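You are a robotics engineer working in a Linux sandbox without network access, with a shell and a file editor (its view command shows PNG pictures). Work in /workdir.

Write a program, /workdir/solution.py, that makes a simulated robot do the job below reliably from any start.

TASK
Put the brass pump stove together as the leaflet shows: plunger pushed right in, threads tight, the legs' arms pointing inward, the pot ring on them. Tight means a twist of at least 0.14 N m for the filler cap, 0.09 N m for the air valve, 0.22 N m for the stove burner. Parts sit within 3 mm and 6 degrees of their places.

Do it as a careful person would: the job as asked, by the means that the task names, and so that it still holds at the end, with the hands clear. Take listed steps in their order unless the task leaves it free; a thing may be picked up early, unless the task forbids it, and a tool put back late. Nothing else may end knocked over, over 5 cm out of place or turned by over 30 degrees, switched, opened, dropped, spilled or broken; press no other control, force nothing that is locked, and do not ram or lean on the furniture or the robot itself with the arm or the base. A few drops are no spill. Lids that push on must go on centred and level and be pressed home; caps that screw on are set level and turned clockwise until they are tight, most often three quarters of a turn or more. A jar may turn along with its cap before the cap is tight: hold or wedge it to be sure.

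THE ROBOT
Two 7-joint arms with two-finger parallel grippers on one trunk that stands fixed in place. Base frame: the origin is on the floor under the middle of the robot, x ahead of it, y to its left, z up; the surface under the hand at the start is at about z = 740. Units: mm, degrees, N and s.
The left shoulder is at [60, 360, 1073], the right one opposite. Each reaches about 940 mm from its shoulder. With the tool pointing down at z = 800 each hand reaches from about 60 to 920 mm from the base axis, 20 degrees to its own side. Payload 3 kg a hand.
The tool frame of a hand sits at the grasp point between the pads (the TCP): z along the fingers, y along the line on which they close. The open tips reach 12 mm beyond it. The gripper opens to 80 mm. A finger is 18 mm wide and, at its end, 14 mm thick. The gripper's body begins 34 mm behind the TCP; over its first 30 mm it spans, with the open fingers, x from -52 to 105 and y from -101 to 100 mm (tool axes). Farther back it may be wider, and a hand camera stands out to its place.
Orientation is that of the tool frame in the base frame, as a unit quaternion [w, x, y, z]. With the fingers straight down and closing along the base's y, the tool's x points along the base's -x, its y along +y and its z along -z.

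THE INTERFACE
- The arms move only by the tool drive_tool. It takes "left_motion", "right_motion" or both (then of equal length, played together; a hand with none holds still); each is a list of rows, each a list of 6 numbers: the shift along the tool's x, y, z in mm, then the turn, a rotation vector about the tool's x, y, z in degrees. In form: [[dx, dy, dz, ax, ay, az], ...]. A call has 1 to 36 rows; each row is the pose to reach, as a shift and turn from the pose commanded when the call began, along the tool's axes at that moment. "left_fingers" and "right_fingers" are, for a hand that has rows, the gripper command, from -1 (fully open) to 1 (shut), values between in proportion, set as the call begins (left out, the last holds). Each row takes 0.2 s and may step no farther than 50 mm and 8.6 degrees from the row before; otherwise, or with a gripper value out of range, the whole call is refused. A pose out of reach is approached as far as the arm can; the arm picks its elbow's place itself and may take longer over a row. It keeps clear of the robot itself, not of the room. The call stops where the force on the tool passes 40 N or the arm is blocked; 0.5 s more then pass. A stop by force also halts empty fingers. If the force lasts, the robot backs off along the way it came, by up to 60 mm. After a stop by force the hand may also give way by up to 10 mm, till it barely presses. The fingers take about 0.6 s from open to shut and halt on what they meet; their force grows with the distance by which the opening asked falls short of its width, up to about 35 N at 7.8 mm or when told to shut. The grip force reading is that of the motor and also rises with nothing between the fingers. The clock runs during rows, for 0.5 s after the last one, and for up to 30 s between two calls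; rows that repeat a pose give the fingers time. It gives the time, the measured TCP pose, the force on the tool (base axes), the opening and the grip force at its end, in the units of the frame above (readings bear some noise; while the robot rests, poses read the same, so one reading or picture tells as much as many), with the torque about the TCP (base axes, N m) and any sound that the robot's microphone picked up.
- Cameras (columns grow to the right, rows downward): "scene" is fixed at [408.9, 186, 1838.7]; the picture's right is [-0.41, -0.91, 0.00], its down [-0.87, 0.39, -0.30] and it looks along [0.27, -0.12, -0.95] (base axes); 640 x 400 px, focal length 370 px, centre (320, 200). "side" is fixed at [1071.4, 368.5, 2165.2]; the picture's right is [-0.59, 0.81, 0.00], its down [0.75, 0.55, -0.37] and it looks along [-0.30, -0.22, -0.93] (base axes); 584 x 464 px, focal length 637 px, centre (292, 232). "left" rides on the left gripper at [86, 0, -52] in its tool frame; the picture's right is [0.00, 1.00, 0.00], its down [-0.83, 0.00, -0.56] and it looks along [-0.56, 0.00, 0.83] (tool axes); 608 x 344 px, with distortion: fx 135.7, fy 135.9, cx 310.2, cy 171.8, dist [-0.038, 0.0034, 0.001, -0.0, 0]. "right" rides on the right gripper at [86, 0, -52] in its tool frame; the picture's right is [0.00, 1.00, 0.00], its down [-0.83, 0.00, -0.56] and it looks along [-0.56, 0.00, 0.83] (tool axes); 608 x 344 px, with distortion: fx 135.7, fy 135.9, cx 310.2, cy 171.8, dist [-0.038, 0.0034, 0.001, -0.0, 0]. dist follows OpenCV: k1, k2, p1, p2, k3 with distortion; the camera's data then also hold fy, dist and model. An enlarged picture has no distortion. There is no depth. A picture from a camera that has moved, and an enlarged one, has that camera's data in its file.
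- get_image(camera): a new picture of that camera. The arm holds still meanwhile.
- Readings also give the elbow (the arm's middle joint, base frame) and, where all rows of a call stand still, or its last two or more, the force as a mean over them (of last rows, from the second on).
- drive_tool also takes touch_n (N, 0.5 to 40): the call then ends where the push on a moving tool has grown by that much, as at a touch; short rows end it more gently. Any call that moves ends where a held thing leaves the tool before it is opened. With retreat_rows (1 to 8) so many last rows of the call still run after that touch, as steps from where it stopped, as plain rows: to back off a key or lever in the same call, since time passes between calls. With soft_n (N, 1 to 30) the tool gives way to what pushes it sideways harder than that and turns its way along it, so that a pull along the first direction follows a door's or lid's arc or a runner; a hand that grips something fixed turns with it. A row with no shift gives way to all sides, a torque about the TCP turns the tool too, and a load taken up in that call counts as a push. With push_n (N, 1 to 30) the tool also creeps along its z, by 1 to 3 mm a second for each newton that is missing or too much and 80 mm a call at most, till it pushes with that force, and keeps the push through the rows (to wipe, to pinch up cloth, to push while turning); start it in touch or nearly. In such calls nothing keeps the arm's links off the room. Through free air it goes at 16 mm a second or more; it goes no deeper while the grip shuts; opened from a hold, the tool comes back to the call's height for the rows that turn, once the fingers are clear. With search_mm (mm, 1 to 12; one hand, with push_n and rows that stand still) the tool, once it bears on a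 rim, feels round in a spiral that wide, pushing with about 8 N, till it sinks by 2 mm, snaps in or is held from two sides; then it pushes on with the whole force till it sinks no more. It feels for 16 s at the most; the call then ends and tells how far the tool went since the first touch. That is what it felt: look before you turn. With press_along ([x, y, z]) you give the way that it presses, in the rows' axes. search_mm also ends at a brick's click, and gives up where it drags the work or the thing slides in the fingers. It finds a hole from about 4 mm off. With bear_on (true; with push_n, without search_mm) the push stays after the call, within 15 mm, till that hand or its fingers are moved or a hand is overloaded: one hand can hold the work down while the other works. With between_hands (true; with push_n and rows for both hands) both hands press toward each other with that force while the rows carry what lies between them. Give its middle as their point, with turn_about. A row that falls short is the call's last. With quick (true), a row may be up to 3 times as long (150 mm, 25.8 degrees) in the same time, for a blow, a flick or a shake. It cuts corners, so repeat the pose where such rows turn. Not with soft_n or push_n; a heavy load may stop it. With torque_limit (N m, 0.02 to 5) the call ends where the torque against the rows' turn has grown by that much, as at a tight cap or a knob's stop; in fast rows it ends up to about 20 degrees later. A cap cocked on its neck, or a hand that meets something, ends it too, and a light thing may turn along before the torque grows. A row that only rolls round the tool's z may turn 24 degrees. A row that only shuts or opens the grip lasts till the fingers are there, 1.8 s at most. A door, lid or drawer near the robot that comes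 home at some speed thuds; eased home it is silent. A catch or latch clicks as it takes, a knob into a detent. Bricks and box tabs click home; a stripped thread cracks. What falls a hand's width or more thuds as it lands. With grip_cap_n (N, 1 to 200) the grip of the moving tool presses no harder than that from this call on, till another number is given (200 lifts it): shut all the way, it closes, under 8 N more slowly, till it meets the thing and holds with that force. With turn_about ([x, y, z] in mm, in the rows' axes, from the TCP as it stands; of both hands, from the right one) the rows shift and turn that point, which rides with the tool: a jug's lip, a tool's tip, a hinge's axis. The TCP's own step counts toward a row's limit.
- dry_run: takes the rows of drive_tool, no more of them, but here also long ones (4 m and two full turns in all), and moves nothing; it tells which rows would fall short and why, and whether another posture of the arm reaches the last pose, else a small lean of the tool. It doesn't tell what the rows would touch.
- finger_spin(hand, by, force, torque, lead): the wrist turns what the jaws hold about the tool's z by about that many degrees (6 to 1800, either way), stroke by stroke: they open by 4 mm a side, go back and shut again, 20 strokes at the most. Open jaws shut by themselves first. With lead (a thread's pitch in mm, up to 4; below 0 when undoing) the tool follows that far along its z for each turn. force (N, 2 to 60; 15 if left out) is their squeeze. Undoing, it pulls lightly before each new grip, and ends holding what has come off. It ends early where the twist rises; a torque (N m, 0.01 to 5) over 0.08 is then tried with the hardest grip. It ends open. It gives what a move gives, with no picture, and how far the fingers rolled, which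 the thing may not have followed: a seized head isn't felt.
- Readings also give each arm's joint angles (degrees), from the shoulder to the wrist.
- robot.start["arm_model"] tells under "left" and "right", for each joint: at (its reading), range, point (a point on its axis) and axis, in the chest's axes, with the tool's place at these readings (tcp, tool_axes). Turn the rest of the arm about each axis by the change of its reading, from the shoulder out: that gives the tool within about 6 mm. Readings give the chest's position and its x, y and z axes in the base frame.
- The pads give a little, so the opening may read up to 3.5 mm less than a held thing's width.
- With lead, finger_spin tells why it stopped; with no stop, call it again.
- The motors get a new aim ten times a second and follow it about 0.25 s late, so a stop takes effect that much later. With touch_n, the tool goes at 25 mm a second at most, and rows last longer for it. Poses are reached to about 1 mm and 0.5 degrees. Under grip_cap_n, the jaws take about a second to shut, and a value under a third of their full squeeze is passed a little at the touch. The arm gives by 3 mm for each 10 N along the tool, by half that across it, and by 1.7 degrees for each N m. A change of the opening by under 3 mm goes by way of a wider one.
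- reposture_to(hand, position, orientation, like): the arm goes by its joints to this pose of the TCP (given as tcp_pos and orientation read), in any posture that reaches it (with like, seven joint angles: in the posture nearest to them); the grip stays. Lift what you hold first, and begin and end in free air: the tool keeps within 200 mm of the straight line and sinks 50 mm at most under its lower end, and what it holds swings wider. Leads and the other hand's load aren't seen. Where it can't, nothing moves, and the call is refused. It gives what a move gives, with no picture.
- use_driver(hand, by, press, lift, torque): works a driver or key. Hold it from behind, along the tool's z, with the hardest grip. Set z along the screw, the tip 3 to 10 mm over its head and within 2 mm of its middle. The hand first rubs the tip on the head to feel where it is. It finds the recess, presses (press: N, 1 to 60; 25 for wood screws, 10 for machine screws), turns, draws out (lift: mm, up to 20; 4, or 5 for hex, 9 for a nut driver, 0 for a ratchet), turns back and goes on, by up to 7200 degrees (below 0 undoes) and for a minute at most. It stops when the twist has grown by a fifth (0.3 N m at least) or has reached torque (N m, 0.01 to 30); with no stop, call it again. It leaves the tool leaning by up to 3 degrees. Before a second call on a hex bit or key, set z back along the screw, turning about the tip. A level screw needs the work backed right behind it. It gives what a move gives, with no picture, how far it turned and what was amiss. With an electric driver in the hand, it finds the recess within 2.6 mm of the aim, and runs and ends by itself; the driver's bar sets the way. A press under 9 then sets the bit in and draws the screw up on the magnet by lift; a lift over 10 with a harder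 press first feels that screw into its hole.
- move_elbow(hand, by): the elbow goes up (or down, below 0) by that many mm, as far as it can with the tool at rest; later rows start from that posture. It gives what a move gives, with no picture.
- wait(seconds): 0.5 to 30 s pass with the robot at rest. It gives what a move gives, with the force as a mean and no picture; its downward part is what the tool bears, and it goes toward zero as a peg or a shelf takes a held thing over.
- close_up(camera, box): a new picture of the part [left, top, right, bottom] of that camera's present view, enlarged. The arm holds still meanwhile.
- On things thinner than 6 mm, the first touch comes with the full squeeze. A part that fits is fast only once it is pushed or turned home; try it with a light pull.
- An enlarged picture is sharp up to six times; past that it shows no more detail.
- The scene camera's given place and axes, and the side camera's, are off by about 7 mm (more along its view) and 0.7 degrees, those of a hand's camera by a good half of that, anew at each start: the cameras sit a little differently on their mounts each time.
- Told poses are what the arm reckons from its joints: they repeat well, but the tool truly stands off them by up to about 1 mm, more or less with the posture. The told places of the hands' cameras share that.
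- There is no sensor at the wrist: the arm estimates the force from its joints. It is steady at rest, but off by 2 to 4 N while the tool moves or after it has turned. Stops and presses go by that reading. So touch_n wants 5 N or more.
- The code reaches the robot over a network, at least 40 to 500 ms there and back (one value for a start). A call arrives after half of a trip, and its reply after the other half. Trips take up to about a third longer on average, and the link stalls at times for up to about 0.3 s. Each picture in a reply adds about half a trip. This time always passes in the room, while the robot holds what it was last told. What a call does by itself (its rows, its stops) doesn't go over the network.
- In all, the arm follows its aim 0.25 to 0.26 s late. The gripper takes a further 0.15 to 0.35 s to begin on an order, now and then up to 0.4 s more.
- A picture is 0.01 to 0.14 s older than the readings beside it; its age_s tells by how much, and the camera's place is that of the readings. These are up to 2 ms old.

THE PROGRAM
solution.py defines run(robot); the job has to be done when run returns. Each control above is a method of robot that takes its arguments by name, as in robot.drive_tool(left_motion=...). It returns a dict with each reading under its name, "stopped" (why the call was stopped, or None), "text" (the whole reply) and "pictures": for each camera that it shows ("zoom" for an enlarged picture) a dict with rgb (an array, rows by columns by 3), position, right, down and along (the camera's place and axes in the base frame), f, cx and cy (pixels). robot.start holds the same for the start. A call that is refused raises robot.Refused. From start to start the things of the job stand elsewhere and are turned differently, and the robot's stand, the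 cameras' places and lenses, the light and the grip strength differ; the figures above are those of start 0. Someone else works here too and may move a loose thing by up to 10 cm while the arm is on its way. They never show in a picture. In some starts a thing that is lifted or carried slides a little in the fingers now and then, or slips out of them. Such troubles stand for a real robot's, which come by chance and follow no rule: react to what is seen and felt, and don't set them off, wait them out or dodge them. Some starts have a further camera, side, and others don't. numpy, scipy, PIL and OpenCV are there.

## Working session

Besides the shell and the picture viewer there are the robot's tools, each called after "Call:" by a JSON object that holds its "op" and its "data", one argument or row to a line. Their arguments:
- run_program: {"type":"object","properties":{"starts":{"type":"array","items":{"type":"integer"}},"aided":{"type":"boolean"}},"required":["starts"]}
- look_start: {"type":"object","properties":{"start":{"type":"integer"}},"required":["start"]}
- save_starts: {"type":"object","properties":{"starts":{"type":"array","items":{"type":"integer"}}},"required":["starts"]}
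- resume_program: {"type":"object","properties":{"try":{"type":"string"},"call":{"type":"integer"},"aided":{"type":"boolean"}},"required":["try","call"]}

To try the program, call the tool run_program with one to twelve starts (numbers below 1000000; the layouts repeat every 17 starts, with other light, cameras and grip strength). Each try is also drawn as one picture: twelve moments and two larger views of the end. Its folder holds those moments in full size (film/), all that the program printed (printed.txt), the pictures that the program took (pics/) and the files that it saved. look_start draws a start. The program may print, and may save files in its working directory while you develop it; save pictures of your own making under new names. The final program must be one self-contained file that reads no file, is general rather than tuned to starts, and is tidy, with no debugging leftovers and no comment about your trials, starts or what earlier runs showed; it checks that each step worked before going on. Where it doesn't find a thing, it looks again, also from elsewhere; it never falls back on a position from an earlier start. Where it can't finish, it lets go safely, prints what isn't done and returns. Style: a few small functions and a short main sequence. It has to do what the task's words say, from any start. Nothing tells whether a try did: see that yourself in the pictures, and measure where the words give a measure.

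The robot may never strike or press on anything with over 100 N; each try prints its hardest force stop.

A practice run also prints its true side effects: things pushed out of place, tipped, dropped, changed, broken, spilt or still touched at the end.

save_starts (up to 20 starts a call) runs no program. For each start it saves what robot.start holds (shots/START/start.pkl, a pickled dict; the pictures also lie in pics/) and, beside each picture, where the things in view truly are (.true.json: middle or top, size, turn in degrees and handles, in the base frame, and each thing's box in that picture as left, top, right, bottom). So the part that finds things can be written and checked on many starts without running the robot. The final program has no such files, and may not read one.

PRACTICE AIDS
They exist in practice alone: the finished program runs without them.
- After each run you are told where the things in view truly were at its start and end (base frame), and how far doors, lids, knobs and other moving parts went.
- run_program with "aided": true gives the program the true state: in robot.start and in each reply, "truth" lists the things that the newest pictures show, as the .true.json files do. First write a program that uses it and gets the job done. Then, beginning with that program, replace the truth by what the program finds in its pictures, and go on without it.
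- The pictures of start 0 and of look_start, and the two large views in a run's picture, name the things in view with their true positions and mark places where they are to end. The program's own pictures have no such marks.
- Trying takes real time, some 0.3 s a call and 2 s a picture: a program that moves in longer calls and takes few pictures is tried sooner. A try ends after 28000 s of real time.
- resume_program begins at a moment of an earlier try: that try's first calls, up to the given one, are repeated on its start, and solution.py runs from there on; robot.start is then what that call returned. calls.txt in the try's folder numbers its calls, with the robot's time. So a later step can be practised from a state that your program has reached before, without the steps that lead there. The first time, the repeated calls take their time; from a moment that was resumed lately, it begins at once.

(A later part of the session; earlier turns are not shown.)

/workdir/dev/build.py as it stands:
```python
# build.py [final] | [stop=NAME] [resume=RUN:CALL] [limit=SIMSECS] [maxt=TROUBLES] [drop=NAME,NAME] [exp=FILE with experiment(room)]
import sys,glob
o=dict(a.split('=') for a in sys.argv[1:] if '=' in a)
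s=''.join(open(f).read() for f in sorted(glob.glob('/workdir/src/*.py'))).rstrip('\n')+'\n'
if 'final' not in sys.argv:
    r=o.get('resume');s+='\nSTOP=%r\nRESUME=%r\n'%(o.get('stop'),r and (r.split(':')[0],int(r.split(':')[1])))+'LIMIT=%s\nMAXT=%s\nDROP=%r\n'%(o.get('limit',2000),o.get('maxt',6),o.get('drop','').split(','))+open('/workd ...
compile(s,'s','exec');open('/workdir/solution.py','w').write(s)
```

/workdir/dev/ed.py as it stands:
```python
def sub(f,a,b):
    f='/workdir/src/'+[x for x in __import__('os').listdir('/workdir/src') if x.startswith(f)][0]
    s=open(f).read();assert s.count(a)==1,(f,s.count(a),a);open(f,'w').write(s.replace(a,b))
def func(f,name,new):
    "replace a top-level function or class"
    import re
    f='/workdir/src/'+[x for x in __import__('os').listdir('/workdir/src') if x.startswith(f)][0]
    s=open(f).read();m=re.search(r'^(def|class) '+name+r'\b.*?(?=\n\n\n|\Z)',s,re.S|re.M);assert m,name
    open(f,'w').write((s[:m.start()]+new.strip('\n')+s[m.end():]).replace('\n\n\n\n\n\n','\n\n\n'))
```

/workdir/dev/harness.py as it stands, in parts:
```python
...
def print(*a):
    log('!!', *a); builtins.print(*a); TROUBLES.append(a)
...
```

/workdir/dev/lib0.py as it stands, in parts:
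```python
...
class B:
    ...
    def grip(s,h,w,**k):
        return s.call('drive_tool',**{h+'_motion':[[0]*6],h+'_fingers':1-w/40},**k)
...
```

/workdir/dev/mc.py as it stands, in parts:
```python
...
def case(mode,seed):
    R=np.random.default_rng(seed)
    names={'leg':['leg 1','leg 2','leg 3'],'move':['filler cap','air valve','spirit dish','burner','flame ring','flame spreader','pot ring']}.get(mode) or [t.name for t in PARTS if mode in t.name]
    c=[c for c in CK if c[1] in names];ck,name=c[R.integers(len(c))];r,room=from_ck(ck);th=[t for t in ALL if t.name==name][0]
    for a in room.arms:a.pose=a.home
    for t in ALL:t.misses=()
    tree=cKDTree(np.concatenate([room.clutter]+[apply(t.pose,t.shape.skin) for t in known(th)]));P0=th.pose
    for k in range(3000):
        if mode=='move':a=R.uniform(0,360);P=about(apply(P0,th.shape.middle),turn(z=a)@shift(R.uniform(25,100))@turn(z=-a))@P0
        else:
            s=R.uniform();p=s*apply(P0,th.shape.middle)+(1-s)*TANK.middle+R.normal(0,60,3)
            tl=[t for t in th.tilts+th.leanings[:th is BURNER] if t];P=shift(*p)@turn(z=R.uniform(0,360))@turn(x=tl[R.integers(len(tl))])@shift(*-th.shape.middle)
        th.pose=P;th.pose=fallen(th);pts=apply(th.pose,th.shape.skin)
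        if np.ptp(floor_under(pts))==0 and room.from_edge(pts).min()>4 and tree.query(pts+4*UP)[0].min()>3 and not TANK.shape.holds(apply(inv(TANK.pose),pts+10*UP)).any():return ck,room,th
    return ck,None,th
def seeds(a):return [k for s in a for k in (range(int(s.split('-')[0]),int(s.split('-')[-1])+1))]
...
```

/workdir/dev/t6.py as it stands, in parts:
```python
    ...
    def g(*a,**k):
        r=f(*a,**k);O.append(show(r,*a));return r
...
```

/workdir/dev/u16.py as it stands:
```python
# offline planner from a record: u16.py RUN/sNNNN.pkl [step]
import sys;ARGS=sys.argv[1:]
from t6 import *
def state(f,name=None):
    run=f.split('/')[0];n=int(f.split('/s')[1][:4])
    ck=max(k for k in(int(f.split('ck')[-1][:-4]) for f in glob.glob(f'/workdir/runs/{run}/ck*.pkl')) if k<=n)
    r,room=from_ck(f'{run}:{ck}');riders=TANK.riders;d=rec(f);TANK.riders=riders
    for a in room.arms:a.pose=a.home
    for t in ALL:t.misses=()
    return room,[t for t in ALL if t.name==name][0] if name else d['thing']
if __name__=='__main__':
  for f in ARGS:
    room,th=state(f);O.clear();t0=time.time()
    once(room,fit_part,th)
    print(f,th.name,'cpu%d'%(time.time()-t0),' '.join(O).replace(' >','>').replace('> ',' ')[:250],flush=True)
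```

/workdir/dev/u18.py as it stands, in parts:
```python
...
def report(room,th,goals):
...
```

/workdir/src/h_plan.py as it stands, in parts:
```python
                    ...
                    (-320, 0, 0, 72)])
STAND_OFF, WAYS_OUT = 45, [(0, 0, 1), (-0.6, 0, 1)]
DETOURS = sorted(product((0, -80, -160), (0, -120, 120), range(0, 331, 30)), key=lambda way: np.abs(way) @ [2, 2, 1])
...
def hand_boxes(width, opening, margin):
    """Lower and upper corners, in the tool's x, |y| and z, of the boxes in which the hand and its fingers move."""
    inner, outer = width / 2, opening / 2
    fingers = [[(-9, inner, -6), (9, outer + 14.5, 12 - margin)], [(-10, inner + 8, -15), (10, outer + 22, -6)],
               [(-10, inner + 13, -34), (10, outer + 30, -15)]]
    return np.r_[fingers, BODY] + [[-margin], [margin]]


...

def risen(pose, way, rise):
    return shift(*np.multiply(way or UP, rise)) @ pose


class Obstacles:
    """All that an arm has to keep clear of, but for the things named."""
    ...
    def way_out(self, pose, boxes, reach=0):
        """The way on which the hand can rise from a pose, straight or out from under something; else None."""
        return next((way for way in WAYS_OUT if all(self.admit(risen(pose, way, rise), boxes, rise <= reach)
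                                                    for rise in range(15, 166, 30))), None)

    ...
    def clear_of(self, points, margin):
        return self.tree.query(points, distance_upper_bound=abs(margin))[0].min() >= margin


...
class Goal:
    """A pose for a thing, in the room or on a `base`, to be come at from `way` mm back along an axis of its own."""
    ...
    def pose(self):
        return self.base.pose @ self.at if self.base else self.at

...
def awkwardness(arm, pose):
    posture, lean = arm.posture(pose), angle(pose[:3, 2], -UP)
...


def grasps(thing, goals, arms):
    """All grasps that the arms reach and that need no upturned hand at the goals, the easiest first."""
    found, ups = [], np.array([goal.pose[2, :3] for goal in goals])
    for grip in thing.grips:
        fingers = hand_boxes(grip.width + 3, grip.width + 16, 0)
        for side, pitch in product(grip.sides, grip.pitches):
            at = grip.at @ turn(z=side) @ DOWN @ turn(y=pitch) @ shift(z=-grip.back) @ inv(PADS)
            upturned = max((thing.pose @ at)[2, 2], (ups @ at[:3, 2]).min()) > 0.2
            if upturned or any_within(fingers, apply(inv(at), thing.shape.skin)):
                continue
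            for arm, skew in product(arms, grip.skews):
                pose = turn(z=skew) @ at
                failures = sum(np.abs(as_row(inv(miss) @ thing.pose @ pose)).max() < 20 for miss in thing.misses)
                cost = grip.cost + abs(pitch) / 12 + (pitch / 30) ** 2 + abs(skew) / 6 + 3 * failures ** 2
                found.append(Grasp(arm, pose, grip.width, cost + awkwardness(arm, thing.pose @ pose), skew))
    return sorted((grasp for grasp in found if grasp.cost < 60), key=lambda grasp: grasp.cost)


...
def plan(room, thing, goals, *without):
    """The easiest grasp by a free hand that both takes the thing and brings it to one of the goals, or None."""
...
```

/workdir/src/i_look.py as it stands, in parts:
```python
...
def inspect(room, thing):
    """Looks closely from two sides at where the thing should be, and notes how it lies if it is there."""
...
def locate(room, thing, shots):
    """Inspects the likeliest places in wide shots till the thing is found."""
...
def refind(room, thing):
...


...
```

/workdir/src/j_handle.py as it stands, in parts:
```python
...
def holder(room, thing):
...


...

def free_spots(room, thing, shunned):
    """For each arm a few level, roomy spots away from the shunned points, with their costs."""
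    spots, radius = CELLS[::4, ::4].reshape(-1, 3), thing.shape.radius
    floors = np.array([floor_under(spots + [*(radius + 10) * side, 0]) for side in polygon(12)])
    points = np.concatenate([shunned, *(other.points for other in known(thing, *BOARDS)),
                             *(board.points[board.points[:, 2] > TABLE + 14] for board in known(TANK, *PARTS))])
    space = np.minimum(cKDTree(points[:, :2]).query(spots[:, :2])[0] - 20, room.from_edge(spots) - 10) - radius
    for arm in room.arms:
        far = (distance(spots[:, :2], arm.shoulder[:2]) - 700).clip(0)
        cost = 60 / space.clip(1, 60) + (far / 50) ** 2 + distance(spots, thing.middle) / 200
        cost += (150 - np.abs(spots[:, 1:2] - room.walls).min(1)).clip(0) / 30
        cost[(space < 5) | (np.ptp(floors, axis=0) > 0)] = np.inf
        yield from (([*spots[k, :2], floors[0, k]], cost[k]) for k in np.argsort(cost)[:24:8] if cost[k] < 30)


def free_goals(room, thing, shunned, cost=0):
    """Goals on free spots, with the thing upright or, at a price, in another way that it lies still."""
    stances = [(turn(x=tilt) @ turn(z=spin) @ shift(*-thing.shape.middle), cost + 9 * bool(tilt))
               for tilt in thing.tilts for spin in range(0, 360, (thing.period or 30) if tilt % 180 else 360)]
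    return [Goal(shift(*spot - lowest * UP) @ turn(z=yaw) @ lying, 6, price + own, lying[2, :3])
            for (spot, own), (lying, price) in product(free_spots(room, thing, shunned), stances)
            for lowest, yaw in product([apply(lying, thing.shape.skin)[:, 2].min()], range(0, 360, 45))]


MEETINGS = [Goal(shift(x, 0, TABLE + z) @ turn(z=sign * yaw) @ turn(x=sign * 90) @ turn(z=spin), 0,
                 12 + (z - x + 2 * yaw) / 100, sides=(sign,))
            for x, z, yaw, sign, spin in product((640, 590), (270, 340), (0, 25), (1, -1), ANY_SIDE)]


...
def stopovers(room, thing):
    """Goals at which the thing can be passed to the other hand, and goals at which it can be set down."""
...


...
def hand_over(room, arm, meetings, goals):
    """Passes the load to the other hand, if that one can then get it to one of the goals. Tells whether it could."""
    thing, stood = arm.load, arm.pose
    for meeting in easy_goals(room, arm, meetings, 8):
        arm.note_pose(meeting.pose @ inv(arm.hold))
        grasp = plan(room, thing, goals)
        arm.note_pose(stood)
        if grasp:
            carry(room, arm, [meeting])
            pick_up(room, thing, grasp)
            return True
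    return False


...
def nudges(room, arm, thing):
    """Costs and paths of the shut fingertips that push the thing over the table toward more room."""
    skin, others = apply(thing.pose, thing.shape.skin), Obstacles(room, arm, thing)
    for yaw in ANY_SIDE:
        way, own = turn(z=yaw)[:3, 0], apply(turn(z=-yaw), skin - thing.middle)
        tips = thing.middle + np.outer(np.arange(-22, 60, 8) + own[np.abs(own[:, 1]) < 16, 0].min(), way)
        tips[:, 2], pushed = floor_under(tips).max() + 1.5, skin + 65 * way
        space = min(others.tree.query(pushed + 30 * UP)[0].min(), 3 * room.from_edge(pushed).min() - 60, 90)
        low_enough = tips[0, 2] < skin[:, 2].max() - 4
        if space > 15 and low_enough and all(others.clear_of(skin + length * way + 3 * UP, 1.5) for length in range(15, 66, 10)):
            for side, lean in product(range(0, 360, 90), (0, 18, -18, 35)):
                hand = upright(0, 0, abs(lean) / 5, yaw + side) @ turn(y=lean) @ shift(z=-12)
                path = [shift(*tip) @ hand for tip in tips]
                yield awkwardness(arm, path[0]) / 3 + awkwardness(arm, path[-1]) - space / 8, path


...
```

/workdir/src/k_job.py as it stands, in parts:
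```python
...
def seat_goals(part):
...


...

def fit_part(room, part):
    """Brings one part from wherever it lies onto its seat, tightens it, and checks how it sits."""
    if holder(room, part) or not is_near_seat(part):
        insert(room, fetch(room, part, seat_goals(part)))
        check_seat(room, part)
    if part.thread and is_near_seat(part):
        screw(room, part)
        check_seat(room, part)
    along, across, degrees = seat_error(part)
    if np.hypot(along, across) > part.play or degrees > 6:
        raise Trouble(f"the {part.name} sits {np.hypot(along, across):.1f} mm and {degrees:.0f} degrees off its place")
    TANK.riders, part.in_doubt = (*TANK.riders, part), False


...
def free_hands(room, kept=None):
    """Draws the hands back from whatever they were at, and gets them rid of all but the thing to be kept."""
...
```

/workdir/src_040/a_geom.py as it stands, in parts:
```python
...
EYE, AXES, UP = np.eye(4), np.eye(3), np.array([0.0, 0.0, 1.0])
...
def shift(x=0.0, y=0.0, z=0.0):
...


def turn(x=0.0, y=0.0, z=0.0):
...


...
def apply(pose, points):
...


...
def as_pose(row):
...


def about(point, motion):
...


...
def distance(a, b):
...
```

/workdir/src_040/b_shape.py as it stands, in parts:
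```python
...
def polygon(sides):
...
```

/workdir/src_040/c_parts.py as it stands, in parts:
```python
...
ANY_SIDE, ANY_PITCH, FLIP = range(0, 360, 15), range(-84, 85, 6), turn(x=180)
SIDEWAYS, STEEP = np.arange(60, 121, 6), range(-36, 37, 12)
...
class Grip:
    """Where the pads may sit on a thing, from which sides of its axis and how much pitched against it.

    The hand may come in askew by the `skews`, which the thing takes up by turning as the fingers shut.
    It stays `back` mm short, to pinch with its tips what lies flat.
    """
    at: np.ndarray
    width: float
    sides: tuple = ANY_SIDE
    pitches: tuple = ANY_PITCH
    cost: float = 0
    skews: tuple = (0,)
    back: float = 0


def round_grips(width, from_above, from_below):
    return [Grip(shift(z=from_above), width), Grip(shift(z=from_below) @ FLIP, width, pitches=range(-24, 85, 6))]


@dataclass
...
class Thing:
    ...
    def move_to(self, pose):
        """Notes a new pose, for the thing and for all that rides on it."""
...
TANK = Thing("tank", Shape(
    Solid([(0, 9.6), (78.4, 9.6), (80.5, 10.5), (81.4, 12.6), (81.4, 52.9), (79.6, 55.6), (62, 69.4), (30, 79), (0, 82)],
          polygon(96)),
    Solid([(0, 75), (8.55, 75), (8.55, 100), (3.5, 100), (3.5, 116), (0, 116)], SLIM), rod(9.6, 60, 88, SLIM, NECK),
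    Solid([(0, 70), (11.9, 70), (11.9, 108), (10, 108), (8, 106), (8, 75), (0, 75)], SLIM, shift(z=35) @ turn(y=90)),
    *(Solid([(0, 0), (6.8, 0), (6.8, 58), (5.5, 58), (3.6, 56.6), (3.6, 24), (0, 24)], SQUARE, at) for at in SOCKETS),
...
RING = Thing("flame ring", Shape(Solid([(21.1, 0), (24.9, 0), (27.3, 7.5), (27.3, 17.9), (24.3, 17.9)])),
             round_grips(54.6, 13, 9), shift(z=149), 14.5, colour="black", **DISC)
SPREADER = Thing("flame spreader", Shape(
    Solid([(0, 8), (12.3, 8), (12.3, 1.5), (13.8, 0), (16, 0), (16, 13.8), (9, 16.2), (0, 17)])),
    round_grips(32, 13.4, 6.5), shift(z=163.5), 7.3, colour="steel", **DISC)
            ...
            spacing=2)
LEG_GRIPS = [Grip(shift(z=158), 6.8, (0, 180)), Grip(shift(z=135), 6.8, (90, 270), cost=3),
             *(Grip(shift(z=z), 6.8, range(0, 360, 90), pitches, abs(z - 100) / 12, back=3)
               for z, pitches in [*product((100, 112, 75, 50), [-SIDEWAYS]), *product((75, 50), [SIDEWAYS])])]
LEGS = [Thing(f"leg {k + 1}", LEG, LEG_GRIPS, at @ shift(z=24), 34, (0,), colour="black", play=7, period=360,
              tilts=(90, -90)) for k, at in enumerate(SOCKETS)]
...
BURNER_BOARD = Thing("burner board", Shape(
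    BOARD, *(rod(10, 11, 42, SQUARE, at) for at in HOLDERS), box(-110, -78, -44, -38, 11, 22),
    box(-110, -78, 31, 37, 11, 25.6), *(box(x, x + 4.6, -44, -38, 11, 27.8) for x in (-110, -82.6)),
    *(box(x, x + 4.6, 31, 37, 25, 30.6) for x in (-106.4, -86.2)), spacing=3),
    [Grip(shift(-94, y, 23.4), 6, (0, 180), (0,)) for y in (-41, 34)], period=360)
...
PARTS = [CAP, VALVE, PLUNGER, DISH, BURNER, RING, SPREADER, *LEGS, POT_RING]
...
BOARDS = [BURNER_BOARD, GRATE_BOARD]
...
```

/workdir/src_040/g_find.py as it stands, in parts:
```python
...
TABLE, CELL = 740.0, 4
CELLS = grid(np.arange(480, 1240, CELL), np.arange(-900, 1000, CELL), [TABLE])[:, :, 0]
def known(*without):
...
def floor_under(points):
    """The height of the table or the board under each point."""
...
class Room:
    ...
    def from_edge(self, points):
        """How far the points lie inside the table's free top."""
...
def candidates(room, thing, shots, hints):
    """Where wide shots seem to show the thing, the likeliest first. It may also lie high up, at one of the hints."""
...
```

```bash
cd /workdir/dev; python - <<'EOF'
from ed import *
sub('j','(0, 25), (1, -1)','(0, 25, -25), (1, -1)')
sub('j','2 * yaw) / 100','2 * abs(yaw)) / 100')
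sub('c','''             *(Grip(shift(z=z), 6.8, range(0, 360, 90), pitches, abs(z - 100) / 12, back=3)
               for z, pitches in [*product((100, 112, 75, 50), [-SIDEWAYS]), *product((75, 50), [SIDEWAYS])])]''',
'''             *(Grip(shift(z=z), 6.8, range(0, 360, 90), pitches, cost, back=3) for z, pitches, cost in (
                 (100, -SIDEWAYS, 0), (65, -SIDEWAYS, 2), (25, -SIDEWAYS, 4), (25, SIDEWAYS, 6), (90, SIDEWAYS, 20))),
             *(Grip(shift(-32, 0, 160.5) @ turn(x=face), 7, (0, 180), STEEP, 35, back=3) for face in (90, -90))]''')
sub('c','''Grip(shift(z=135), 6.8, (90, 270), cost=3),''','''Grip(shift(z=135), 6.8, (90, 270), range(-54, 55, 6), 3),''')
func('j','free_spots','''def free_spots(room, thing, shunned):
    """For each arm a few level, roomy spots away from the shunned points, with their costs."""
    spots, radius = CELLS[::4, ::4].reshape(-1, 3), 45 if thing in LEGS else thing.shape.radius
    floors = np.array([floor_under(spots + [*(radius + 10) * side, 0]) for side in polygon(12)])
    points = np.concatenate([shunned, *(other.points for other in known(thing, *BOARDS)),
                             *(board.points[board.points[:, 2] > TABLE + 14] for board in known(TANK, *PARTS))])
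    space = np.minimum(cKDTree(points[:, :2]).query(spots[:, :2])[0] - 20, room.from_edge(spots) - 10) - radius
    for arm in room.arms:
        far = (distance(spots[:, :2], arm.shoulder[:2]) - 700).clip(0)
        cost = 60 / space.clip(1, 60) + (far / 50) ** 2 + distance(spots, thing.middle) / 200
        cost += (150 - np.abs(spots[:, 1:2] - room.walls).min(1)).clip(0) / 30
        cost[(space < 5) | (np.ptp(floors, axis=0) > 0)] = np.inf
        yield from (([*spots[k, :2], floors[0, k]], cost[k]) for k in np.argsort(cost)[:24:8] if cost[k] < 30)
''')
func('j','free_goals','''def free_goals(room, thing, shunned, cost=0):
    """Goals on free spots, with the thing upright or, at a price, in another way that it lies still."""
    def lies_free(points):
        return np.ptp(floor_under(points)) == 0 and room.from_edge(points).min() > 8 and others.clear_of(points + 6 * UP, 4)

    others = Obstacles(room, room.arms[0], thing, alone=True)
    stances = [(turn(x=tilt) @ turn(z=spin) @ shift(*-thing.shape.middle), cost + 9 * bool(tilt))
               for tilt in thing.tilts for spin in range(0, 360, (thing.period or 30) if tilt % 180 else 360)]
    goals = [Goal(shift(*spot - lowest * UP) @ turn(z=yaw) @ lying, 6, price + own, lying[2, :3])
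             for (spot, own), (lying, price) in product(free_spots(room, thing, shunned), stances)
             for lowest, yaw in product([apply(lying, thing.shape.skin)[:, 2].min()], range(0, 360, 45))]
    return [goal for goal in goals if thing not in LEGS or lies_free(apply(goal.pose, thing.shape.shell))]
''')
sub('j','''        grasp = plan(room, thing, goals)
        arm.load, thing.pose = thing, held
        if grasp:''','''        grasp = plan(room, thing, goals + MEETINGS * (thing in LEGS))
        arm.load, thing.pose = thing, held
        if grasp and grasp.cost < 33:''')
sub('k','''def fit_part(room, part):
    """Brings one part from wherever it lies onto its seat, tightens it, and checks how it sits."""
''','''def fit_part(room, part):
    """Brings one part from wherever it lies onto its seat, tightens it, and checks how it sits."""
    # The legs are alike. One that has fallen goes last, into the socket that both hands reach.
    if part in LEGS and part.pose[2, 2] < 0.7 < LEGS[-1].pose[2, 2] and not holder(room, part):
        part.pose, LEGS[-1].pose = LEGS[-1].pose, part.pose
''')
sub('j','''yield awkwardness(arm, path[0]) / 3 + awkwardness(arm, path[-1]) - space / 8, path''','''yield awkwardness(arm, path[0]) / 3 + awkwardness(arm, path[-1]) + far / 10 - space / 8, path''')
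sub('j','''        low_enough = tips''','''        far = max(min(distance(pushed.mean(0)[:2], either.shoulder[:2]) for either in room.arms) - 700, 0)
        low_enough = tips''')
s=open('mc.py').read()
s=s.replace("'leg':['leg 1','leg 2','leg 3']","'leg':['leg 3']");open('mc.py','w').write(s)
EOF
export OMP_NUM_THREADS=1; (timeout 550 python mc.py leg 0-11 > /tmp/a & timeout 550 python mc.py leg 12-23 > /tmp/b; wait; cat /tmp/a /tmp/b)
```

```text
leg 0 OK 31:486 (747,-284) cpu2 3:R^5>^90 3:L^89>
leg 1 FAIL 9:536 (680,-504) cpu98 nudge[ 750. -523.] nudge[ 681. -542.] nudge[ 753. -542.] nudge[ 825. -542.] nudge[ 897. -542.] nudge- NOGRASP leg 3 nudge- NOGRASP leg 3
leg 2 OK 31:486 (757,-232) cpu4 3:R^5>^16 3:L^89>
leg 3 OK 31:486 (761,-218) cpu2 3:R^11>^90 3:L^89>
leg 4 OK 30:451 (784,-286) cpu3 3:R^11>^19 3:L^89>
leg 5 OK 30:451 (799,-306) cpu6 3:R 3:L^89!>^59
leg 6 OK 9:536 (734,-301) cpu4 3:R^11>^19 3:L^89>
leg 7 OK 32:523 (705,-162) cpu3 3:R^5>^16 3:L^89>
leg 8 FAIL 30:451 (919,-290) cpu21 nudge- NOGRASP leg 3 nudge- NOGRASP leg 3
leg 9 OK 7:548 (770,-137) cpu40 tank:R 3:R 3:L^89>
leg 10 OK 30:451 (774,-306) cpu3 3:R 3:L^89>
leg 11 FAIL 2:547 (830,-41) cpu23 nudge- NOGRASP leg 3 nudge- NOGRASP leg 3
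leg 12 OK 28:603 (701,-249) cpu4 3:R^11>^19 3:L^89>
leg 13 FAIL 32:523 (883,-55) cpu21 nudge- NOGRASP leg 3 nudge- NOGRASP leg 3
leg 14 FAIL 2:547 (974,-270) cpu21 nudge- NOGRASP leg 3 nudge- NOGRASP leg 3
leg 15 FAIL 32:523 (948,-277) cpu20 nudge- NOGRASP leg 3 nudge- NOGRASP leg 3
leg 16 FAIL 9:536 (702,-58) cpu72 nudge- NOGRASP leg 3 nudge- NOGRASP leg 3
leg 17 OK 30:451 (705,-248) cpu2 3:R^5>^16 3:L^89>
leg 18 OK 32:523 (820,-179) cpu3 3:R 3:L^89!>^53
leg 19 OK 28:603 (769,-241) cpu3 3:R^5>^16 3:L^89>
leg 20 OK 32:523 (754,-117) cpu19 boar:R (744,-230) 3:R^5>^90 3:L^89>
leg 21 OK 4:475 (854,-403) cpu2 3:R^5!>^16 3:L^89>
leg 22 OK 30:451 (728,-271) cpu4 3:R^5>^16 3:L^89>
leg 23 OK 12:608 (772,-264) cpu3 3:R^11>^90 3:L^89>
```

```bash
cd /workdir/dev; cat t6all.sh; export OMP_NUM_THREADS=1; (timeout 570 python mc.py move 0-39 > /tmp/a & timeout 570 python mc.py move 40-79 > /tmp/b; wait; cat /tmp/a /tmp/b | wc -l; cat /tmp/a /tmp/b | grep -vE "OK .* cpu[0-9]+ [a-z]+:[LR][^ ]*$")
```

```text
export OMP_NUM_THREADS=1; cd /workdir/dev; echo "$@" | tr ' ' '\n' | xargs -P2 -I{} sh -c 'timeout 280 python t6.py {} 2>&1 | tail -4 | grep . || echo {} timeout'
74
move 4 OK 31:411 (813,-73) cpu44 tank:R ring:R^6>^6
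move 11 FAIL 2:246 (956,242) cpu6 nudge- NOGRASP air valve nudge- NOGRASP air valve
move 16 OK 28:480 (759,-92) cpu56 boar:R (744,-281) ring:R^11>^11
move 25 FAIL 28:272 (914,63) cpu5 nudge- NOGRASP air valve nudge- NOGRASP air valve
move 31 FAIL 28:496 (995,-198) cpu34 nudge- NOGRASP flame spreader nudge- NOGRASP flame spreader
move 43 OK 28:272 (898,71) cpu7 tank:R valv:L^35>^35
move 46 FAIL 28:272 (912,85) cpu5 nudge- NOGRASP air valve nudge- NOGRASP air valve
move 63 OK 9:477 (770,-471) cpu11 spre:R>^90 spre:L^78>^12
move 78 OK 31:427 (589,-358) cpu11 spre:R>^90 spre:L^78>^12
move 79 FAIL 12:625 (849,62) cpu63 nudge- NOGRASP pot ring nudge- NOGRASP pot ring
```

```bash
cd /workdir/dev; cat > u20.py <<'EOF'
import sys;B=sys.argv[1:]
from mc import *
from u18 import report
for s in seeds(B[1:]):
    ck,room,th=case(B[0],s);g=seat_goals(th);report(room,th,g);print('without tank',bool(plan(room,th,sum(stopovers(room,th),g),TANK,*TANK.riders)))
EOF
export OMP_NUM_THREADS=1; (python u20.py move 79 25 > /tmp/a & python u20.py leg 16 11 > /tmp/b; wait; cat /tmp/a /tmp/b | cut -c1-420)
```

```text
pot ring [849.74  62.42 757.44] [ 0.01 -0.14  0.99] tank [668.75 -18.21] -89.77075358108334
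l12 ball[3]@0:4; l12 box3@0:3; l12 box7@0:2; l24 ball[2 3]@0:1; l24 ball[3]@0:2; l24 box3@0:3; l24 box4@0:2; l24 box7@0:3; l24 table0@0:1; l24 table7@0:1; l36 ball[1 2 3]@0:1; l36 box4@0:1; l36 table7@0:2; r24 table0@0:2; r24 table7@0:2; r36 table7@0:1

without tank True
air valve [914.    63.93 753.75] [0. 0. 1.] tank [660.28  48.68] -83.36034000601468


without tank False
leg 3 [702.31 -58.21 743.4 ] [-0.95 -0.31  0.  ] tank [649.2   21.14] -72.77438717203431
l0 box0@0:3; l0 box2@0:1; l12 box0@0:9; l12 box2@0:6; l24 table0@0:7; l24 table7@0:2; l36 table0@0:4; l48 table0@0:1; l48 table5@0:2; l96 table3@0:14; r0 box0@0:3; r0 box2@0:4; r12 box0@0:9; r12 box2@0:9; r24 table0@0:7; r24 table7@0:1; r36 table0@0:2; r36 table7@0:1; r96 table3@0:30

without tank True
leg 3 [830.23 -41.6  743.4 ] [0.01 1.   0.  ] tank [692.72 -22.72] -82.02849469660984
l36 table0@0:1; l36 table7@0:1; l96 table3@0:2; r96 table3@0:5

without tank False
```

```bash
cd /workdir/dev; sed -i 's/(-0.6, 0, 1)\]/(-1, 0, 1)]/' ../src/h_plan.py; export OMP_NUM_THREADS=1; python u16.py 040_start59/s0481.pkl; sh t6all.sh 0 1 2 3 4 5 6 7 8 9 10 11 12 13 14 15 16 | sed -E 's/\([0-9,-]+\)/*/g' | cut -c1-330
```

```text
040_start59/s0481.pkl flame ring cpu121 nudge- TROUBLE no hand can get at the flame ring
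Still running in the background as job /tmp/bash_jobs.1000/2207afaaa1c8 (pid 10523).
```

```bash
cat /tmp/bash_jobs.1000/2207afaaa1c8/stdout | sed -E 's/\^[0-9]( |>|$)/\1/g; s/>//g' | cut -c1-230; cd /workdir/dev; export OMP_NUM_THREADS=1; python u18.py 040_start59/s0481.pkl | tr ';' '\n' | grep -E "out|ok|@[24]"
```

```text
040_start59/s0481.pkl flame ring cpu121 nudge- TROUBLE no hand can get at the flame ring
1 cpu33 sim731 tank:L tank:R cap:L valv:L burn:R* plun:R dish:L burn:R ring:R spre:R^11^11 1:R^13^11 2:R^13^11 3:R^13^11 pot:L
0 cpu98 sim862 burn:L* dish:R* tank:R^11 tank:R tank:R^12 tank:R^11 valv:L^11^11* tank:L cap:L^17^12 valv:L plun:R^15 dish:R burn:L ring:R spre:R 1:R 2:R 3:R pot:L
2 cpu70 sim952 burn:R* tank:L^12 tank:R tank:R tank:L cap:L pot:L* valv:L^29^29 plun:R dish:L burn:R ring:R boar:R * spre:R^29^29* spre:R boar:R * 1:R^13^12 2:R 3:R^13^11 pot:L
3 cpu21 sim737 tank:L tank:L tank:R cap:L^13!^36 valv:L plun:R dish:L burn:R ring:R spre:R 1:R^13^11 2:R^13^11 3:R pot:L
4 cpu34 sim746 tank:L tank:R tank:L cap:L valv:L^23^24 plun:R dish:L burn:R^35^35 ring:R spre:L^25 1:R 2:R 3:R pot:L
5 cpu45 sim780 burn:L^42^30* spre:R* tank:R tank:R cap:L valv:L plun:R dish:L^24 burn:L ring:R spre:R 1:R 2:R 3:R pot:L
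6 cpu28 sim696 tank:L cap:L valv:L plun:R dish:L burn:R tank:L ring:R spre:R 1:R 2:R 3:R pot:L
8 cpu46 sim719 burn:R* tank:R^11 cap:L^32 valv:L plun:R dish:L burn:R ring:R spre:L 1:R 2:R 3:R pot:L
7 cpu62 sim730 burn:R* spre:L* tank:R cap:L^27 valv:L plun:R^14 dish:L burn:R ring:R spre:L 1:R 2:R 3:R pot:L
10 cpu19 sim678 tank:L cap:L valv:L plun:R dish:L burn:R ring:R spre:R 1:R 2:R 3:R pot:L
9 cpu71 sim834 dish:L* tank:R tank:L tank:R tank:R cap:L valv:L plun:R dish:L burn:R^78 ring:R spre:R^90 spre:L^81^11 1:R 2:R 3:R pot:L
11 cpu62 sim827 tank:L tank:R cap:L tank:R valv:L^29^29 plun:R dish:L burn:R ring:R boar:R * spre:R^35^35* spre:R boar:R * 1:R 2:R 3:R pot:L
12 cpu106 sim826 burn:L^90 burn:R^85^18* dish:L* tank:L^12 tank:R tank:L tank:L cap:L valv:L plun:R dish:L burn:R ring:R spre:R 1:R 2:R 3:R pot:L
13 cpu100 sim822 tank:R^11 burn:L^22!^84 burn:R^89 burn:L^89^11* tank:L tank:R cap:L valv:L plun:R dish:L burn:L ring:R spre:R 1:R 2:R 3:R pot:L
14 cpu55 sim848 tank:L tank:R tank:L tank:L cap:L^24 valv:L plun:R dish:L boar:R * burn:R^35^35 boar:R * ring:R spre:R^90 spre:L^79^12 1:R 2:R 3:R pot:L
15 cpu70 sim861 cap:L* tank:L tank:L tank:L tank:L cap:L valv:L plun:R dish:L burn:L ring:R boar:R * spre:R^29^29* spre:R^36!^35 boar:R * 1:R^13^11 2:R 3:R pot:L
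16 cpu51 sim831 tank:R tank:L tank:R tank:L cap:L^89 cap:R^78!^12 valv:R burn:R* plun:R dish:L burn:R ring:R spre:R 1:R^13^11 2:R 3:R pot:L
 r24 pout [(45, 'box4'), (15, 'reach')]:1
```

```bash
cd /workdir/dev; python - <<'EOF'
from ed import *
sub('h','''STAND_OFF, WAYS_OUT = 45, [(0, 0, 1), (-1, 0, 1)]''','''STAND_OFF, WAYS_OUT = 45, [(0, 0, 1, 0, 0, 0), (-1.2, 0, 1, 0, 0.13, 0)]''')
func('h','risen','''def risen(pose, way, rise):
    return about(pose[:3, 3], as_pose(np.multiply(way or WAYS_OUT[0], rise))) @ pose
''')
EOF
export OMP_NUM_THREADS=1; python u18.py 040_start59/s0481.pkl | tr ';' '\n' | grep -E "out|ok|@[24]"
cat > u21.py <<'EOF'
import sys;B=sys.argv[1:]
from u16 import *
room,th=state('040_start59/s0481.pkl');B0=BURNER_BOARD.pose
for th,z in((RING,12),(SPREADER,12)):
  if th is SPREADER:RING.pose=TANK.pose@RING.seat
  for x in(35,50,62):
    o=''
    for y in(50,20,-10,-40,-70):
        th.pose=B0@shift(x,y,z);g=plan(room,th,sum(stopovers(room,th),seat_goals(th)))
        o+=' -' if not g else ' U' if Obstacles(room,g.arm,th).way_out(th.pose@g.at,hand_boxes(g.width,g.opening,1.5))==WAYS_OUT[0] else ' S'
    print(th.name,x,o,flush=True)
EOF
python u21.py
```

```text
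 r24 sout [(15, 'box5'), (15, 'box5')]:1
flame ring 35  S S S S S
flame ring 50  S S S - S
flame ring 62  S - S - -
flame spreader 35  S S S S S
flame spreader 50  S S S - -
flame spreader 62  S - - - -
```

```bash
cd /workdir/dev; cp -r ../src /tmp/src_try; python - <<'EOF'
from ed import *
sub('c','''    It stays `back` mm short, to pinch with its tips what lies flat.''','''    It stays `back` mm short, to pinch with its tips what lies flat, and `aside` mm off centre where room is scarce.''')
sub('c','''    back: float = 0
''','''    back: float = 0
    aside: float = 0
''')
func('c','round_grips','''def round_grips(width, from_above, from_below):
    return [Grip(shift(z=from_above), width), Grip(shift(z=from_below) @ FLIP, width, pitches=range(-24, 85, 6)),
            Grip(shift(z=from_above), width, pitches=range(-33, -14, 3), cost=6, aside=5)]
''')
sub('h','shift(z=-grip.back)','shift(grip.aside, 0, -grip.back)')
EOF
export OMP_NUM_THREADS=1; python u21.py
```

```text
flame ring 35  S S S S S
flame ring 50  S S S S S
flame ring 62  S S S S S
flame spreader 35  S S S S S
flame spreader 50  S S S S S
flame spreader 62  S S - - -
```

```bash
cd /workdir/dev; python - <<'EOF'
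from ed import *
func('i','locate','''def locate(room, thing, shots):
    """Inspects the likeliest places in wide shots till the thing is found."""
    hints = [thing.middle] if thing in known() else []
    last, thing.pose, tried = thing.pose, None, []
    fits, thing.pose = candidates(room, thing, shots, hints), last
    for fit in fits:
        middle = apply(fit.pose, thing.shape.middle)
        fresh = all(distance(middle, other) > 12 for other in tried)
        if fit.share > 0.3 and len(tried) < 3 and fresh and room.from_edge([middle]) > 4:
            tried.append(middle)
            thing.move_to(fit.pose)
            with suppress(Trouble):
                if inspect(room, thing):
                    return True
    thing.move_to(last)
    return False
''')
func('k','persist','''def clear_doubts(room, needed):
    """Looks again at all that may have moved. Only the needed things have to be found."""
    for thing in (*needed, *known(*needed)):
        if thing.in_doubt and not holder(room, thing):
            with suppress(() if thing in needed else Trouble):
                refind(room, thing)


def persist(room, step, thing):
    """Tries a step on a thing, looking afresh after each trouble. Tells whether it has worked in the end."""
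    for attempt in range(8):
        try:
            if attempt:
                TANK.in_doubt = thing.in_doubt = True
                free_hands(room, thing if attempt % 3 else None)
            clear_doubts(room, (TANK, thing))
            step(room, thing)
            return True
        except Trouble as trouble:
            print(f"Trouble: {trouble}.")
    return False
''')
EOF
cd ..; python dev/build.py "drop=leg 2,pot ring,pump plunger" limit=2600 maxt=12; cd dev; export OMP_NUM_THREADS=1; nohup sh -c "python mc.py cap 0-11; python mc.py plunger 0-11; python mc.py valve 0-9; python mc.py burner 0-9" > /tmp/mc1 2>&1 &
```

```text
(no output)
```

Call:
{"op": "run_program", "data": {
  "starts": [69,73,74,78,83,84],
  "aided": true
}}

```text
start 69: the program ran to its end; ended at 2139 s after 1020 calls; force stops 0; side effects: none; picture: runs/042_start69/film.png
truly, at the start (base frame, mm): brass stove tank middle [776.0, 99.0, 798.0], turned -108.0 degrees; pump plunger middle [661.0, -214.0, 773.0], turned -173.0 degrees; spirit dish middle [645.0, 367.0, 758.0], turned 142.0 degrees; flame ring middle [742.0, -172.0, 761.0], turned 92.0 degrees; flame spreader middle [827.0, -113.0, 760.0], turned -28.0 degrees; stove leg middle [831.0, -168.0, 838.0], turned 7.0 degrees; stove leg middle [838.0, -228.0, 838.0], turned 7.0 degrees; stove leg middle [845.0, -288.0, 838.0], turned 7.0 degrees; pot ring middle [777.0, 392.0, 768.0], turned -99.0 degrees; filler cap middle [572.0, 357.0, 751.0], turned 50.0 degrees; air valve middle [754.0, 504.0, 766.0], turned -10.0 degrees; stove burner middle [644.0, -312.0, 786.0], turned 111.0 degrees; burner board middle [754.0, -198.0, 761.0], turned -83.0 degrees
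truly, at the end (base frame, mm): brass stove tank middle [661.0, 58.0, 798.0], turned -89.0 degrees; pump plunger middle [672.0, 590.0, 750.0], turned -92.0 degrees; spirit dish middle [661.0, 64.0, 846.0], turned 144.0 degrees; flame ring middle [662.0, 64.0, 898.0], turned 110.0 degrees; flame spreader middle [662.0, 64.0, 911.0], turned 109.0 degrees; stove leg middle [718.0, 32.0, 850.0], turned -29.0 degrees; stove leg middle [665.0, -92.0, 743.0], turned 109.0 degrees; stove leg middle [660.0, 129.0, 850.0], turned 91.0 degrees; pot ring middle [777.0, 393.0, 768.0], turned -99.0 degrees; filler cap middle [612.0, 91.0, 830.0], turned 18.0 degrees; air valve middle [612.0, 91.0, 847.0], turned -28.0 degrees; stove burner middle [661.0, 64.0, 877.0], turned 106.0 degrees; burner board middle [754.0, -198.0, 761.0], turned -83.0 degrees; grate board middle [732.0, 399.0, 752.0], turned -99.0 degrees
Trouble: the pump plunger has slipped out of the fingers.
Trouble: the pump plunger has slipped out of the fingers.
Trouble: the pump plunger has slipped out of the fingers.
Trouble: the pump plunger has slipped out of the fingers.
Trouble: no hand can get a good hold of the pump plunger.
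Trouble: no hand can get a good hold of the pump plunger.
Trouble: no hand can get a good hold of the pump plunger.
Trouble: no hand can get a good hold of the pump plunger.
Trouble: the flame spreader sits 2.8 mm and 1 degrees off its place.
Trouble: the leg 2 has slipped out of the fingers.
Trouble: no hand can get at the leg 3.
Trouble: no hand can get at the leg 3.
Trouble: no hand can get at the leg 3.

start 73: the program ran to its end; ended at 2161 s after 844 calls; force stops 0; side effects: none; picture: runs/042_start73/film.png
truly, at the start (base frame, mm): brass stove tank middle [866.0, -7.0, 798.0], turned -78.0 degrees; pump plunger middle [653.0, -304.0, 773.0], turned -175.0 degrees; spirit dish middle [618.0, 251.0, 753.0], turned -165.0 degrees; flame ring middle [707.0, -201.0, 761.0], turned -36.0 degrees; flame spreader middle [692.0, -62.0, 748.0], turned 131.0 degrees; stove leg middle [824.0, -265.0, 838.0], turned 5.0 degrees; stove leg middle [829.0, -325.0, 838.0], turned 5.0 degrees; stove leg middle [834.0, -385.0, 838.0], turned 5.0 degrees; pot ring middle [810.0, 280.0, 768.0], turned -90.0 degrees; filler cap middle [595.0, 373.0, 751.0], turned -52.0 degrees; air valve middle [752.0, 431.0, 754.0], turned 79.0 degrees; stove burner middle [659.0, 1.0, 760.0], turned -147.0 degrees; grate board middle [765.0, 280.0, 752.0], turned -90.0 degrees; burner board middle [747.0, -291.0, 761.0], turned -85.0 degrees
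truly, at the end (base frame, mm): brass stove tank middle [671.0, -29.0, 798.0], turned -87.0 degrees; pump plunger middle [675.0, -106.0, 775.0], turned -177.0 degrees; spirit dish middle [671.0, -23.0, 846.0], turned 129.0 degrees; flame ring middle [671.0, -23.0, 898.0], turned -6.0 degrees; flame spreader middle [671.0, -22.0, 911.0], turned -179.0 degrees; stove leg middle [729.0, -51.0, 850.0], turned -27.0 degrees; stove leg middle [837.0, 60.0, 743.0], turned -23.0 degrees; stove leg middle [668.0, 42.0, 850.0], turned 93.0 degrees; pot ring middle [575.0, -200.0, 751.0], turned -48.0 degrees; filler cap middle [621.0, 2.0, 830.0], turned -80.0 degrees; air valve middle [621.0, 2.0, 847.0], turned 153.0 degrees; stove burner middle [671.0, -23.0, 877.0], turned 144.0 degrees; burner board middle [747.0, -291.0, 761.0], turned -85.0 degrees; grate board middle [765.0, 280.0, 752.0], turned -90.0 degrees
Trouble: the pump plunger has slipped out of the fingers.
Trouble: the leg 2 has slipped out of the fingers.
Trouble: no hand can get at the leg 3.
Trouble: no hand can get at the leg 3.
Trouble: no hand can get at the leg 3.
Trouble: no hand can get at the leg 3.
Trouble: no hand can get at the leg 3.
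Trouble: no hand can get at the leg 3.
Trouble: no hand can get at the leg 3.
Trouble: no hand can get at the leg 3.
Trouble: the pot ring has slipped out of the fingers.
Trouble: the pot ring is not where it was thought to be.
Trouble: the pot ring is nowhere to be seen.

start 74: the program ran to its end; ended at 1637 s after 694 calls; force stops 0; side effects: ps grate is still touched; picture: runs/042_start74/film.png
truly, at the start (base frame, mm): brass stove tank middle [815.0, 9.0, 798.0], turned -138.0 degrees; pump plunger middle [651.0, -327.0, 773.0], turned 178.0 degrees; spirit dish middle [673.0, 205.0, 758.0], turned -90.0 degrees; flame ring middle [731.0, -324.0, 761.0], turned -92.0 degrees; flame spreader middle [698.0, -428.0, 760.0], turned 115.0 degrees; stove leg middle [826.0, -307.0, 838.0], turned -2.0 degrees; stove leg middle [824.0, -367.0, 838.0], turned -2.0 degrees; stove leg middle [822.0, -427.0, 838.0], turned -2.0 degrees; pot ring middle [810.0, 280.0, 768.0], turned -90.0 degrees; filler cap middle [646.0, 119.0, 751.0], turned -104.0 degrees; air valve middle [600.0, 223.0, 754.0], turned -157.0 degrees; stove burner middle [586.0, -20.0, 774.0], turned 0.0 degrees; grate board middle [765.0, 280.0, 752.0], turned -90.0 degrees; burner board middle [746.0, -325.0, 761.0], turned -92.0 degrees
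truly, at the end (base frame, mm): brass stove tank middle [673.0, -4.0, 798.0], turned -54.0 degrees; pump plunger middle [726.0, -78.0, 772.0], turned 39.0 degrees; spirit dish middle [669.0, 0.0, 846.0], turned -69.0 degrees; flame ring middle [670.0, 1.0, 898.0], turned -23.0 degrees; flame spreader middle [669.0, 0.0, 911.0], turned -177.0 degrees; stove leg middle [735.0, 7.0, 850.0], turned 6.0 degrees; stove leg middle [641.0, -58.0, 850.0], turned -114.0 degrees; stove leg middle [632.0, 54.0, 850.0], turned 126.0 degrees; pot ring middle [668.0, 5.0, 955.0], turned -174.0 degrees; filler cap middle [614.0, -5.0, 830.0], turned -9.0 degrees; air valve middle [614.0, -5.0, 847.0], turned -159.0 degrees; stove burner middle [669.0, 1.0, 877.0], turned 11.0 degrees; grate board middle [765.0, 280.0, 752.0], turned -90.0 degrees
Trouble: the pump plunger has slipped out of the fingers.
Trouble: the leg 2 has slipped out of the fingers.
Trouble: the pot ring has slipped out of the fingers.
Trouble: the pot ring is not where it was thought to be.
Trouble: the pot ring is not where it was thought to be.
Trouble: there is no free way for the right arm.
Trouble: the pot ring is not where it was thought to be.
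Trouble: the pot ring is not where it was thought to be.
Trouble: there is no free way for the right arm.
Trouble: the pot ring is not where it was thought to be.
Not done: the pot ring is not in its place.

start 78: the program ran to its end; ended at 1213 s after 675 calls; force stops 0; side effects: none; picture: runs/042_start78/film.png
truly, at the start (base frame, mm): brass stove tank middle [776.0, 22.0, 798.0], turned -112.0 degrees; pump plunger middle [651.0, -283.0, 773.0], turned -179.0 degrees; spirit dish middle [600.0, 386.0, 746.0], turned -132.0 degrees; flame ring middle [731.0, -276.0, 761.0], turned -89.0 degrees; flame spreader middle [592.0, -333.0, 748.0], turned -77.0 degrees; stove leg middle [824.0, -254.0, 838.0], turned 1.0 degrees; stove leg middle [825.0, -314.0, 838.0], turned 1.0 degrees; stove leg middle [827.0, -374.0, 838.0], turned 1.0 degrees; pot ring middle [820.0, 323.0, 768.0], turned -94.0 degrees; filler cap middle [627.0, 492.0, 751.0], turned 72.0 degrees; air valve middle [696.0, 198.0, 754.0], turned -142.0 degrees; stove burner middle [598.0, 83.0, 774.0], turned 133.0 degrees; grate board middle [775.0, 326.0, 752.0], turned -94.0 degrees; burner board middle [746.0, -275.0, 761.0], turned -89.0 degrees
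truly, at the end (base frame, mm): brass stove tank middle [708.0, -17.0, 798.0], turned -102.0 degrees; pump plunger middle [693.0, -93.0, 775.0], turned -12.0 degrees; spirit dish middle [709.0, -11.0, 846.0], turned -160.0 degrees; flame ring middle [710.0, -11.0, 898.0], turned -178.0 degrees; flame spreader middle [709.0, -12.0, 911.0], turned -44.0 degrees; stove leg middle [758.0, -55.0, 850.0], turned -42.0 degrees; stove leg middle [723.0, 54.0, 850.0], turned 78.0 degrees; stove leg middle [647.0, -32.0, 850.0], turned -162.0 degrees; pot ring middle [708.0, -10.0, 935.0], turned -41.0 degrees; filler cap middle [668.0, 26.0, 830.0], turned 42.0 degrees; air valve middle [668.0, 26.0, 847.0], turned 153.0 degrees; stove burner middle [709.0, -11.0, 877.0], turned 132.0 degrees; burner board middle [745.0, -275.0, 761.0], turned -89.0 degrees; grate board middle [775.0, 326.0, 752.0], turned -94.0 degrees
Trouble: the filler cap has slipped out of the fingers.
Trouble: the pump plunger has slipped out of the fingers.
Trouble: the leg 2 has slipped out of the fingers.
Trouble: the pot ring has slipped out of the fingers.

start 83: the program ran to its end; ended at 1957 s after 850 calls; force stops 0; side effects: none; picture: runs/042_start83/film.png
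truly, at the start (base frame, mm): brass stove tank middle [816.0, 99.0, 798.0], turned -180.0 degrees; pump plunger middle [651.0, -206.0, 773.0], turned -180.0 degrees; spirit dish middle [601.0, 275.0, 746.0], turned 73.0 degrees; flame ring middle [730.0, -200.0, 761.0], turned -90.0 degrees; flame spreader middle [868.0, -60.0, 748.0], turned 152.0 degrees; stove leg middle [824.0, -180.0, 838.0], turned 0.0 degrees; stove leg middle [824.0, -240.0, 838.0], turned 0.0 degrees; stove leg middle [824.0, -300.0, 838.0], turned 0.0 degrees; pot ring middle [827.0, 407.0, 768.0], turned -88.0 degrees; filler cap middle [643.0, 176.0, 751.0], turned 41.0 degrees; air valve middle [604.0, 527.0, 754.0], turned 24.0 degrees; stove burner middle [582.0, -37.0, 774.0], turned 2.0 degrees; grate board middle [782.0, 405.0, 752.0], turned -88.0 degrees; burner board middle [745.0, -200.0, 761.0], turned -90.0 degrees
truly, at the end (base frame, mm): brass stove tank middle [665.0, 24.0, 798.0], turned -110.0 degrees; pump plunger middle [639.0, -50.0, 775.0], turned -20.0 degrees; spirit dish middle [668.0, 29.0, 846.0], turned 53.0 degrees; flame ring middle [667.0, 29.0, 898.0], turned -62.0 degrees; flame spreader middle [668.0, 29.0, 911.0], turned 72.0 degrees; stove leg middle [709.0, -21.0, 850.0], turned -50.0 degrees; stove leg middle [603.0, 18.0, 850.0], turned -170.0 degrees; stove leg middle [690.0, 91.0, 850.0], turned 70.0 degrees; pot ring middle [883.0, 45.0, 746.0], turned 5.0 degrees; filler cap middle [631.0, 72.0, 830.0], turned 64.0 degrees; air valve middle [631.0, 72.0, 847.0], turned -20.0 degrees; stove burner middle [667.0, 29.0, 877.0], turned -41.0 degrees; grate board middle [783.0, 406.0, 752.0], turned -88.0 degrees; burner board middle [745.0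, -201.0, 761.0], turned -91.0 degrees
Trouble: the pump plunger has slipped out of the fingers.
Trouble: the flame ring has moved.
Trouble: the burner board has moved.
Trouble: the leg 2 has slipped out of the fingers.
Trouble: the pot ring has slipped out of the fingers.
Trouble: no hand can get at the pot ring.
Trouble: no hand can get at the pot ring.
Trouble: no hand can get at the pot ring.
Trouble: no hand can get at the pot ring.
Trouble: no hand can get at the pot ring.
Trouble: no hand can get at the pot ring.
Trouble: no hand can get at the pot ring.
Not done: the pot ring is not in its place.

start 84: the program ran to its end; ended at 2628 s after 1177 calls; force stops 1, the hardest at 40 N; side effects: ps leg1 on the floor; picture: runs/042_start84/film.png
truly, at the start (base frame, mm): brass stove tank middle [800.0, -11.0, 798.0], turned 20.0 degrees; pump plunger middle [664.0, -311.0, 773.0], turned 174.0 degrees; spirit dish middle [620.0, 193.0, 758.0], turned 38.0 degrees; flame ring middle [744.0, -313.0, 761.0], turned -96.0 degrees; flame spreader middle [817.0, -483.0, 748.0], turned -91.0 degrees; stove leg middle [839.0, -302.0, 838.0], turned -6.0 degrees; stove leg middle [833.0, -362.0, 838.0], turned -6.0 degrees; stove leg middle [827.0, -422.0, 838.0], turned -6.0 degrees; pot ring middle [802.0, 262.0, 768.0], turned -97.0 degrees; filler cap middle [691.0, 440.0, 751.0], turned 48.0 degrees; air valve middle [573.0, 88.0, 754.0], turned 65.0 degrees; stove burner middle [667.0, -415.0, 786.0], turned 79.0 degrees; grate board middle [757.0, 268.0, 752.0], turned -97.0 degrees; burner board middle [759.0, -314.0, 761.0], turned -96.0 degrees
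truly, at the end (base frame, mm): brass stove tank middle [707.0, -2.0, 798.0], turned -102.0 degrees; pump plunger middle [691.0, -78.0, 775.0], turned 168.0 degrees; spirit dish middle [708.0, 3.0, 846.0], turned 29.0 degrees; flame ring middle [707.0, 4.0, 898.0], turned -61.0 degrees; flame spreader middle [708.0, 3.0, 911.0], turned -118.0 degrees; stove leg middle [756.0, -40.0, 850.0], turned -42.0 degrees; stove leg middle [302.0, -44.0, 3.0], turned -30.0 degrees; stove leg middle [827.0, -422.0, 838.0], turned -6.0 degrees; pot ring middle [802.0, 262.0, 768.0], turned -97.0 degrees; filler cap middle [666.0, 41.0, 830.0], turned 161.0 degrees; air valve middle [666.0, 41.0, 847.0], turned 124.0 degrees; stove burner middle [708.0, 4.0, 877.0], turned 34.0 degrees; burner board middle [758.0, -314.0, 761.0], turned -96.0 degrees; grate board middle [757.0, 268.0, 752.0], turned -97.0 degrees
Trouble: the pump plunger has slipped out of the fingers.
Trouble: the spirit dish is not where it was thought to be.
Trouble: the leg 2 has slipped out of the fingers.
Trouble: the leg 2 does not go into its place.
Trouble: the leg 2 has slipped out of the fingers.
Trouble: the leg 2 is nowhere to be seen.
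Trouble: the leg 2 is nowhere to be seen.
Trouble: the leg 2 is nowhere to be seen.
Trouble: the leg 2 is nowhere to be seen.
```

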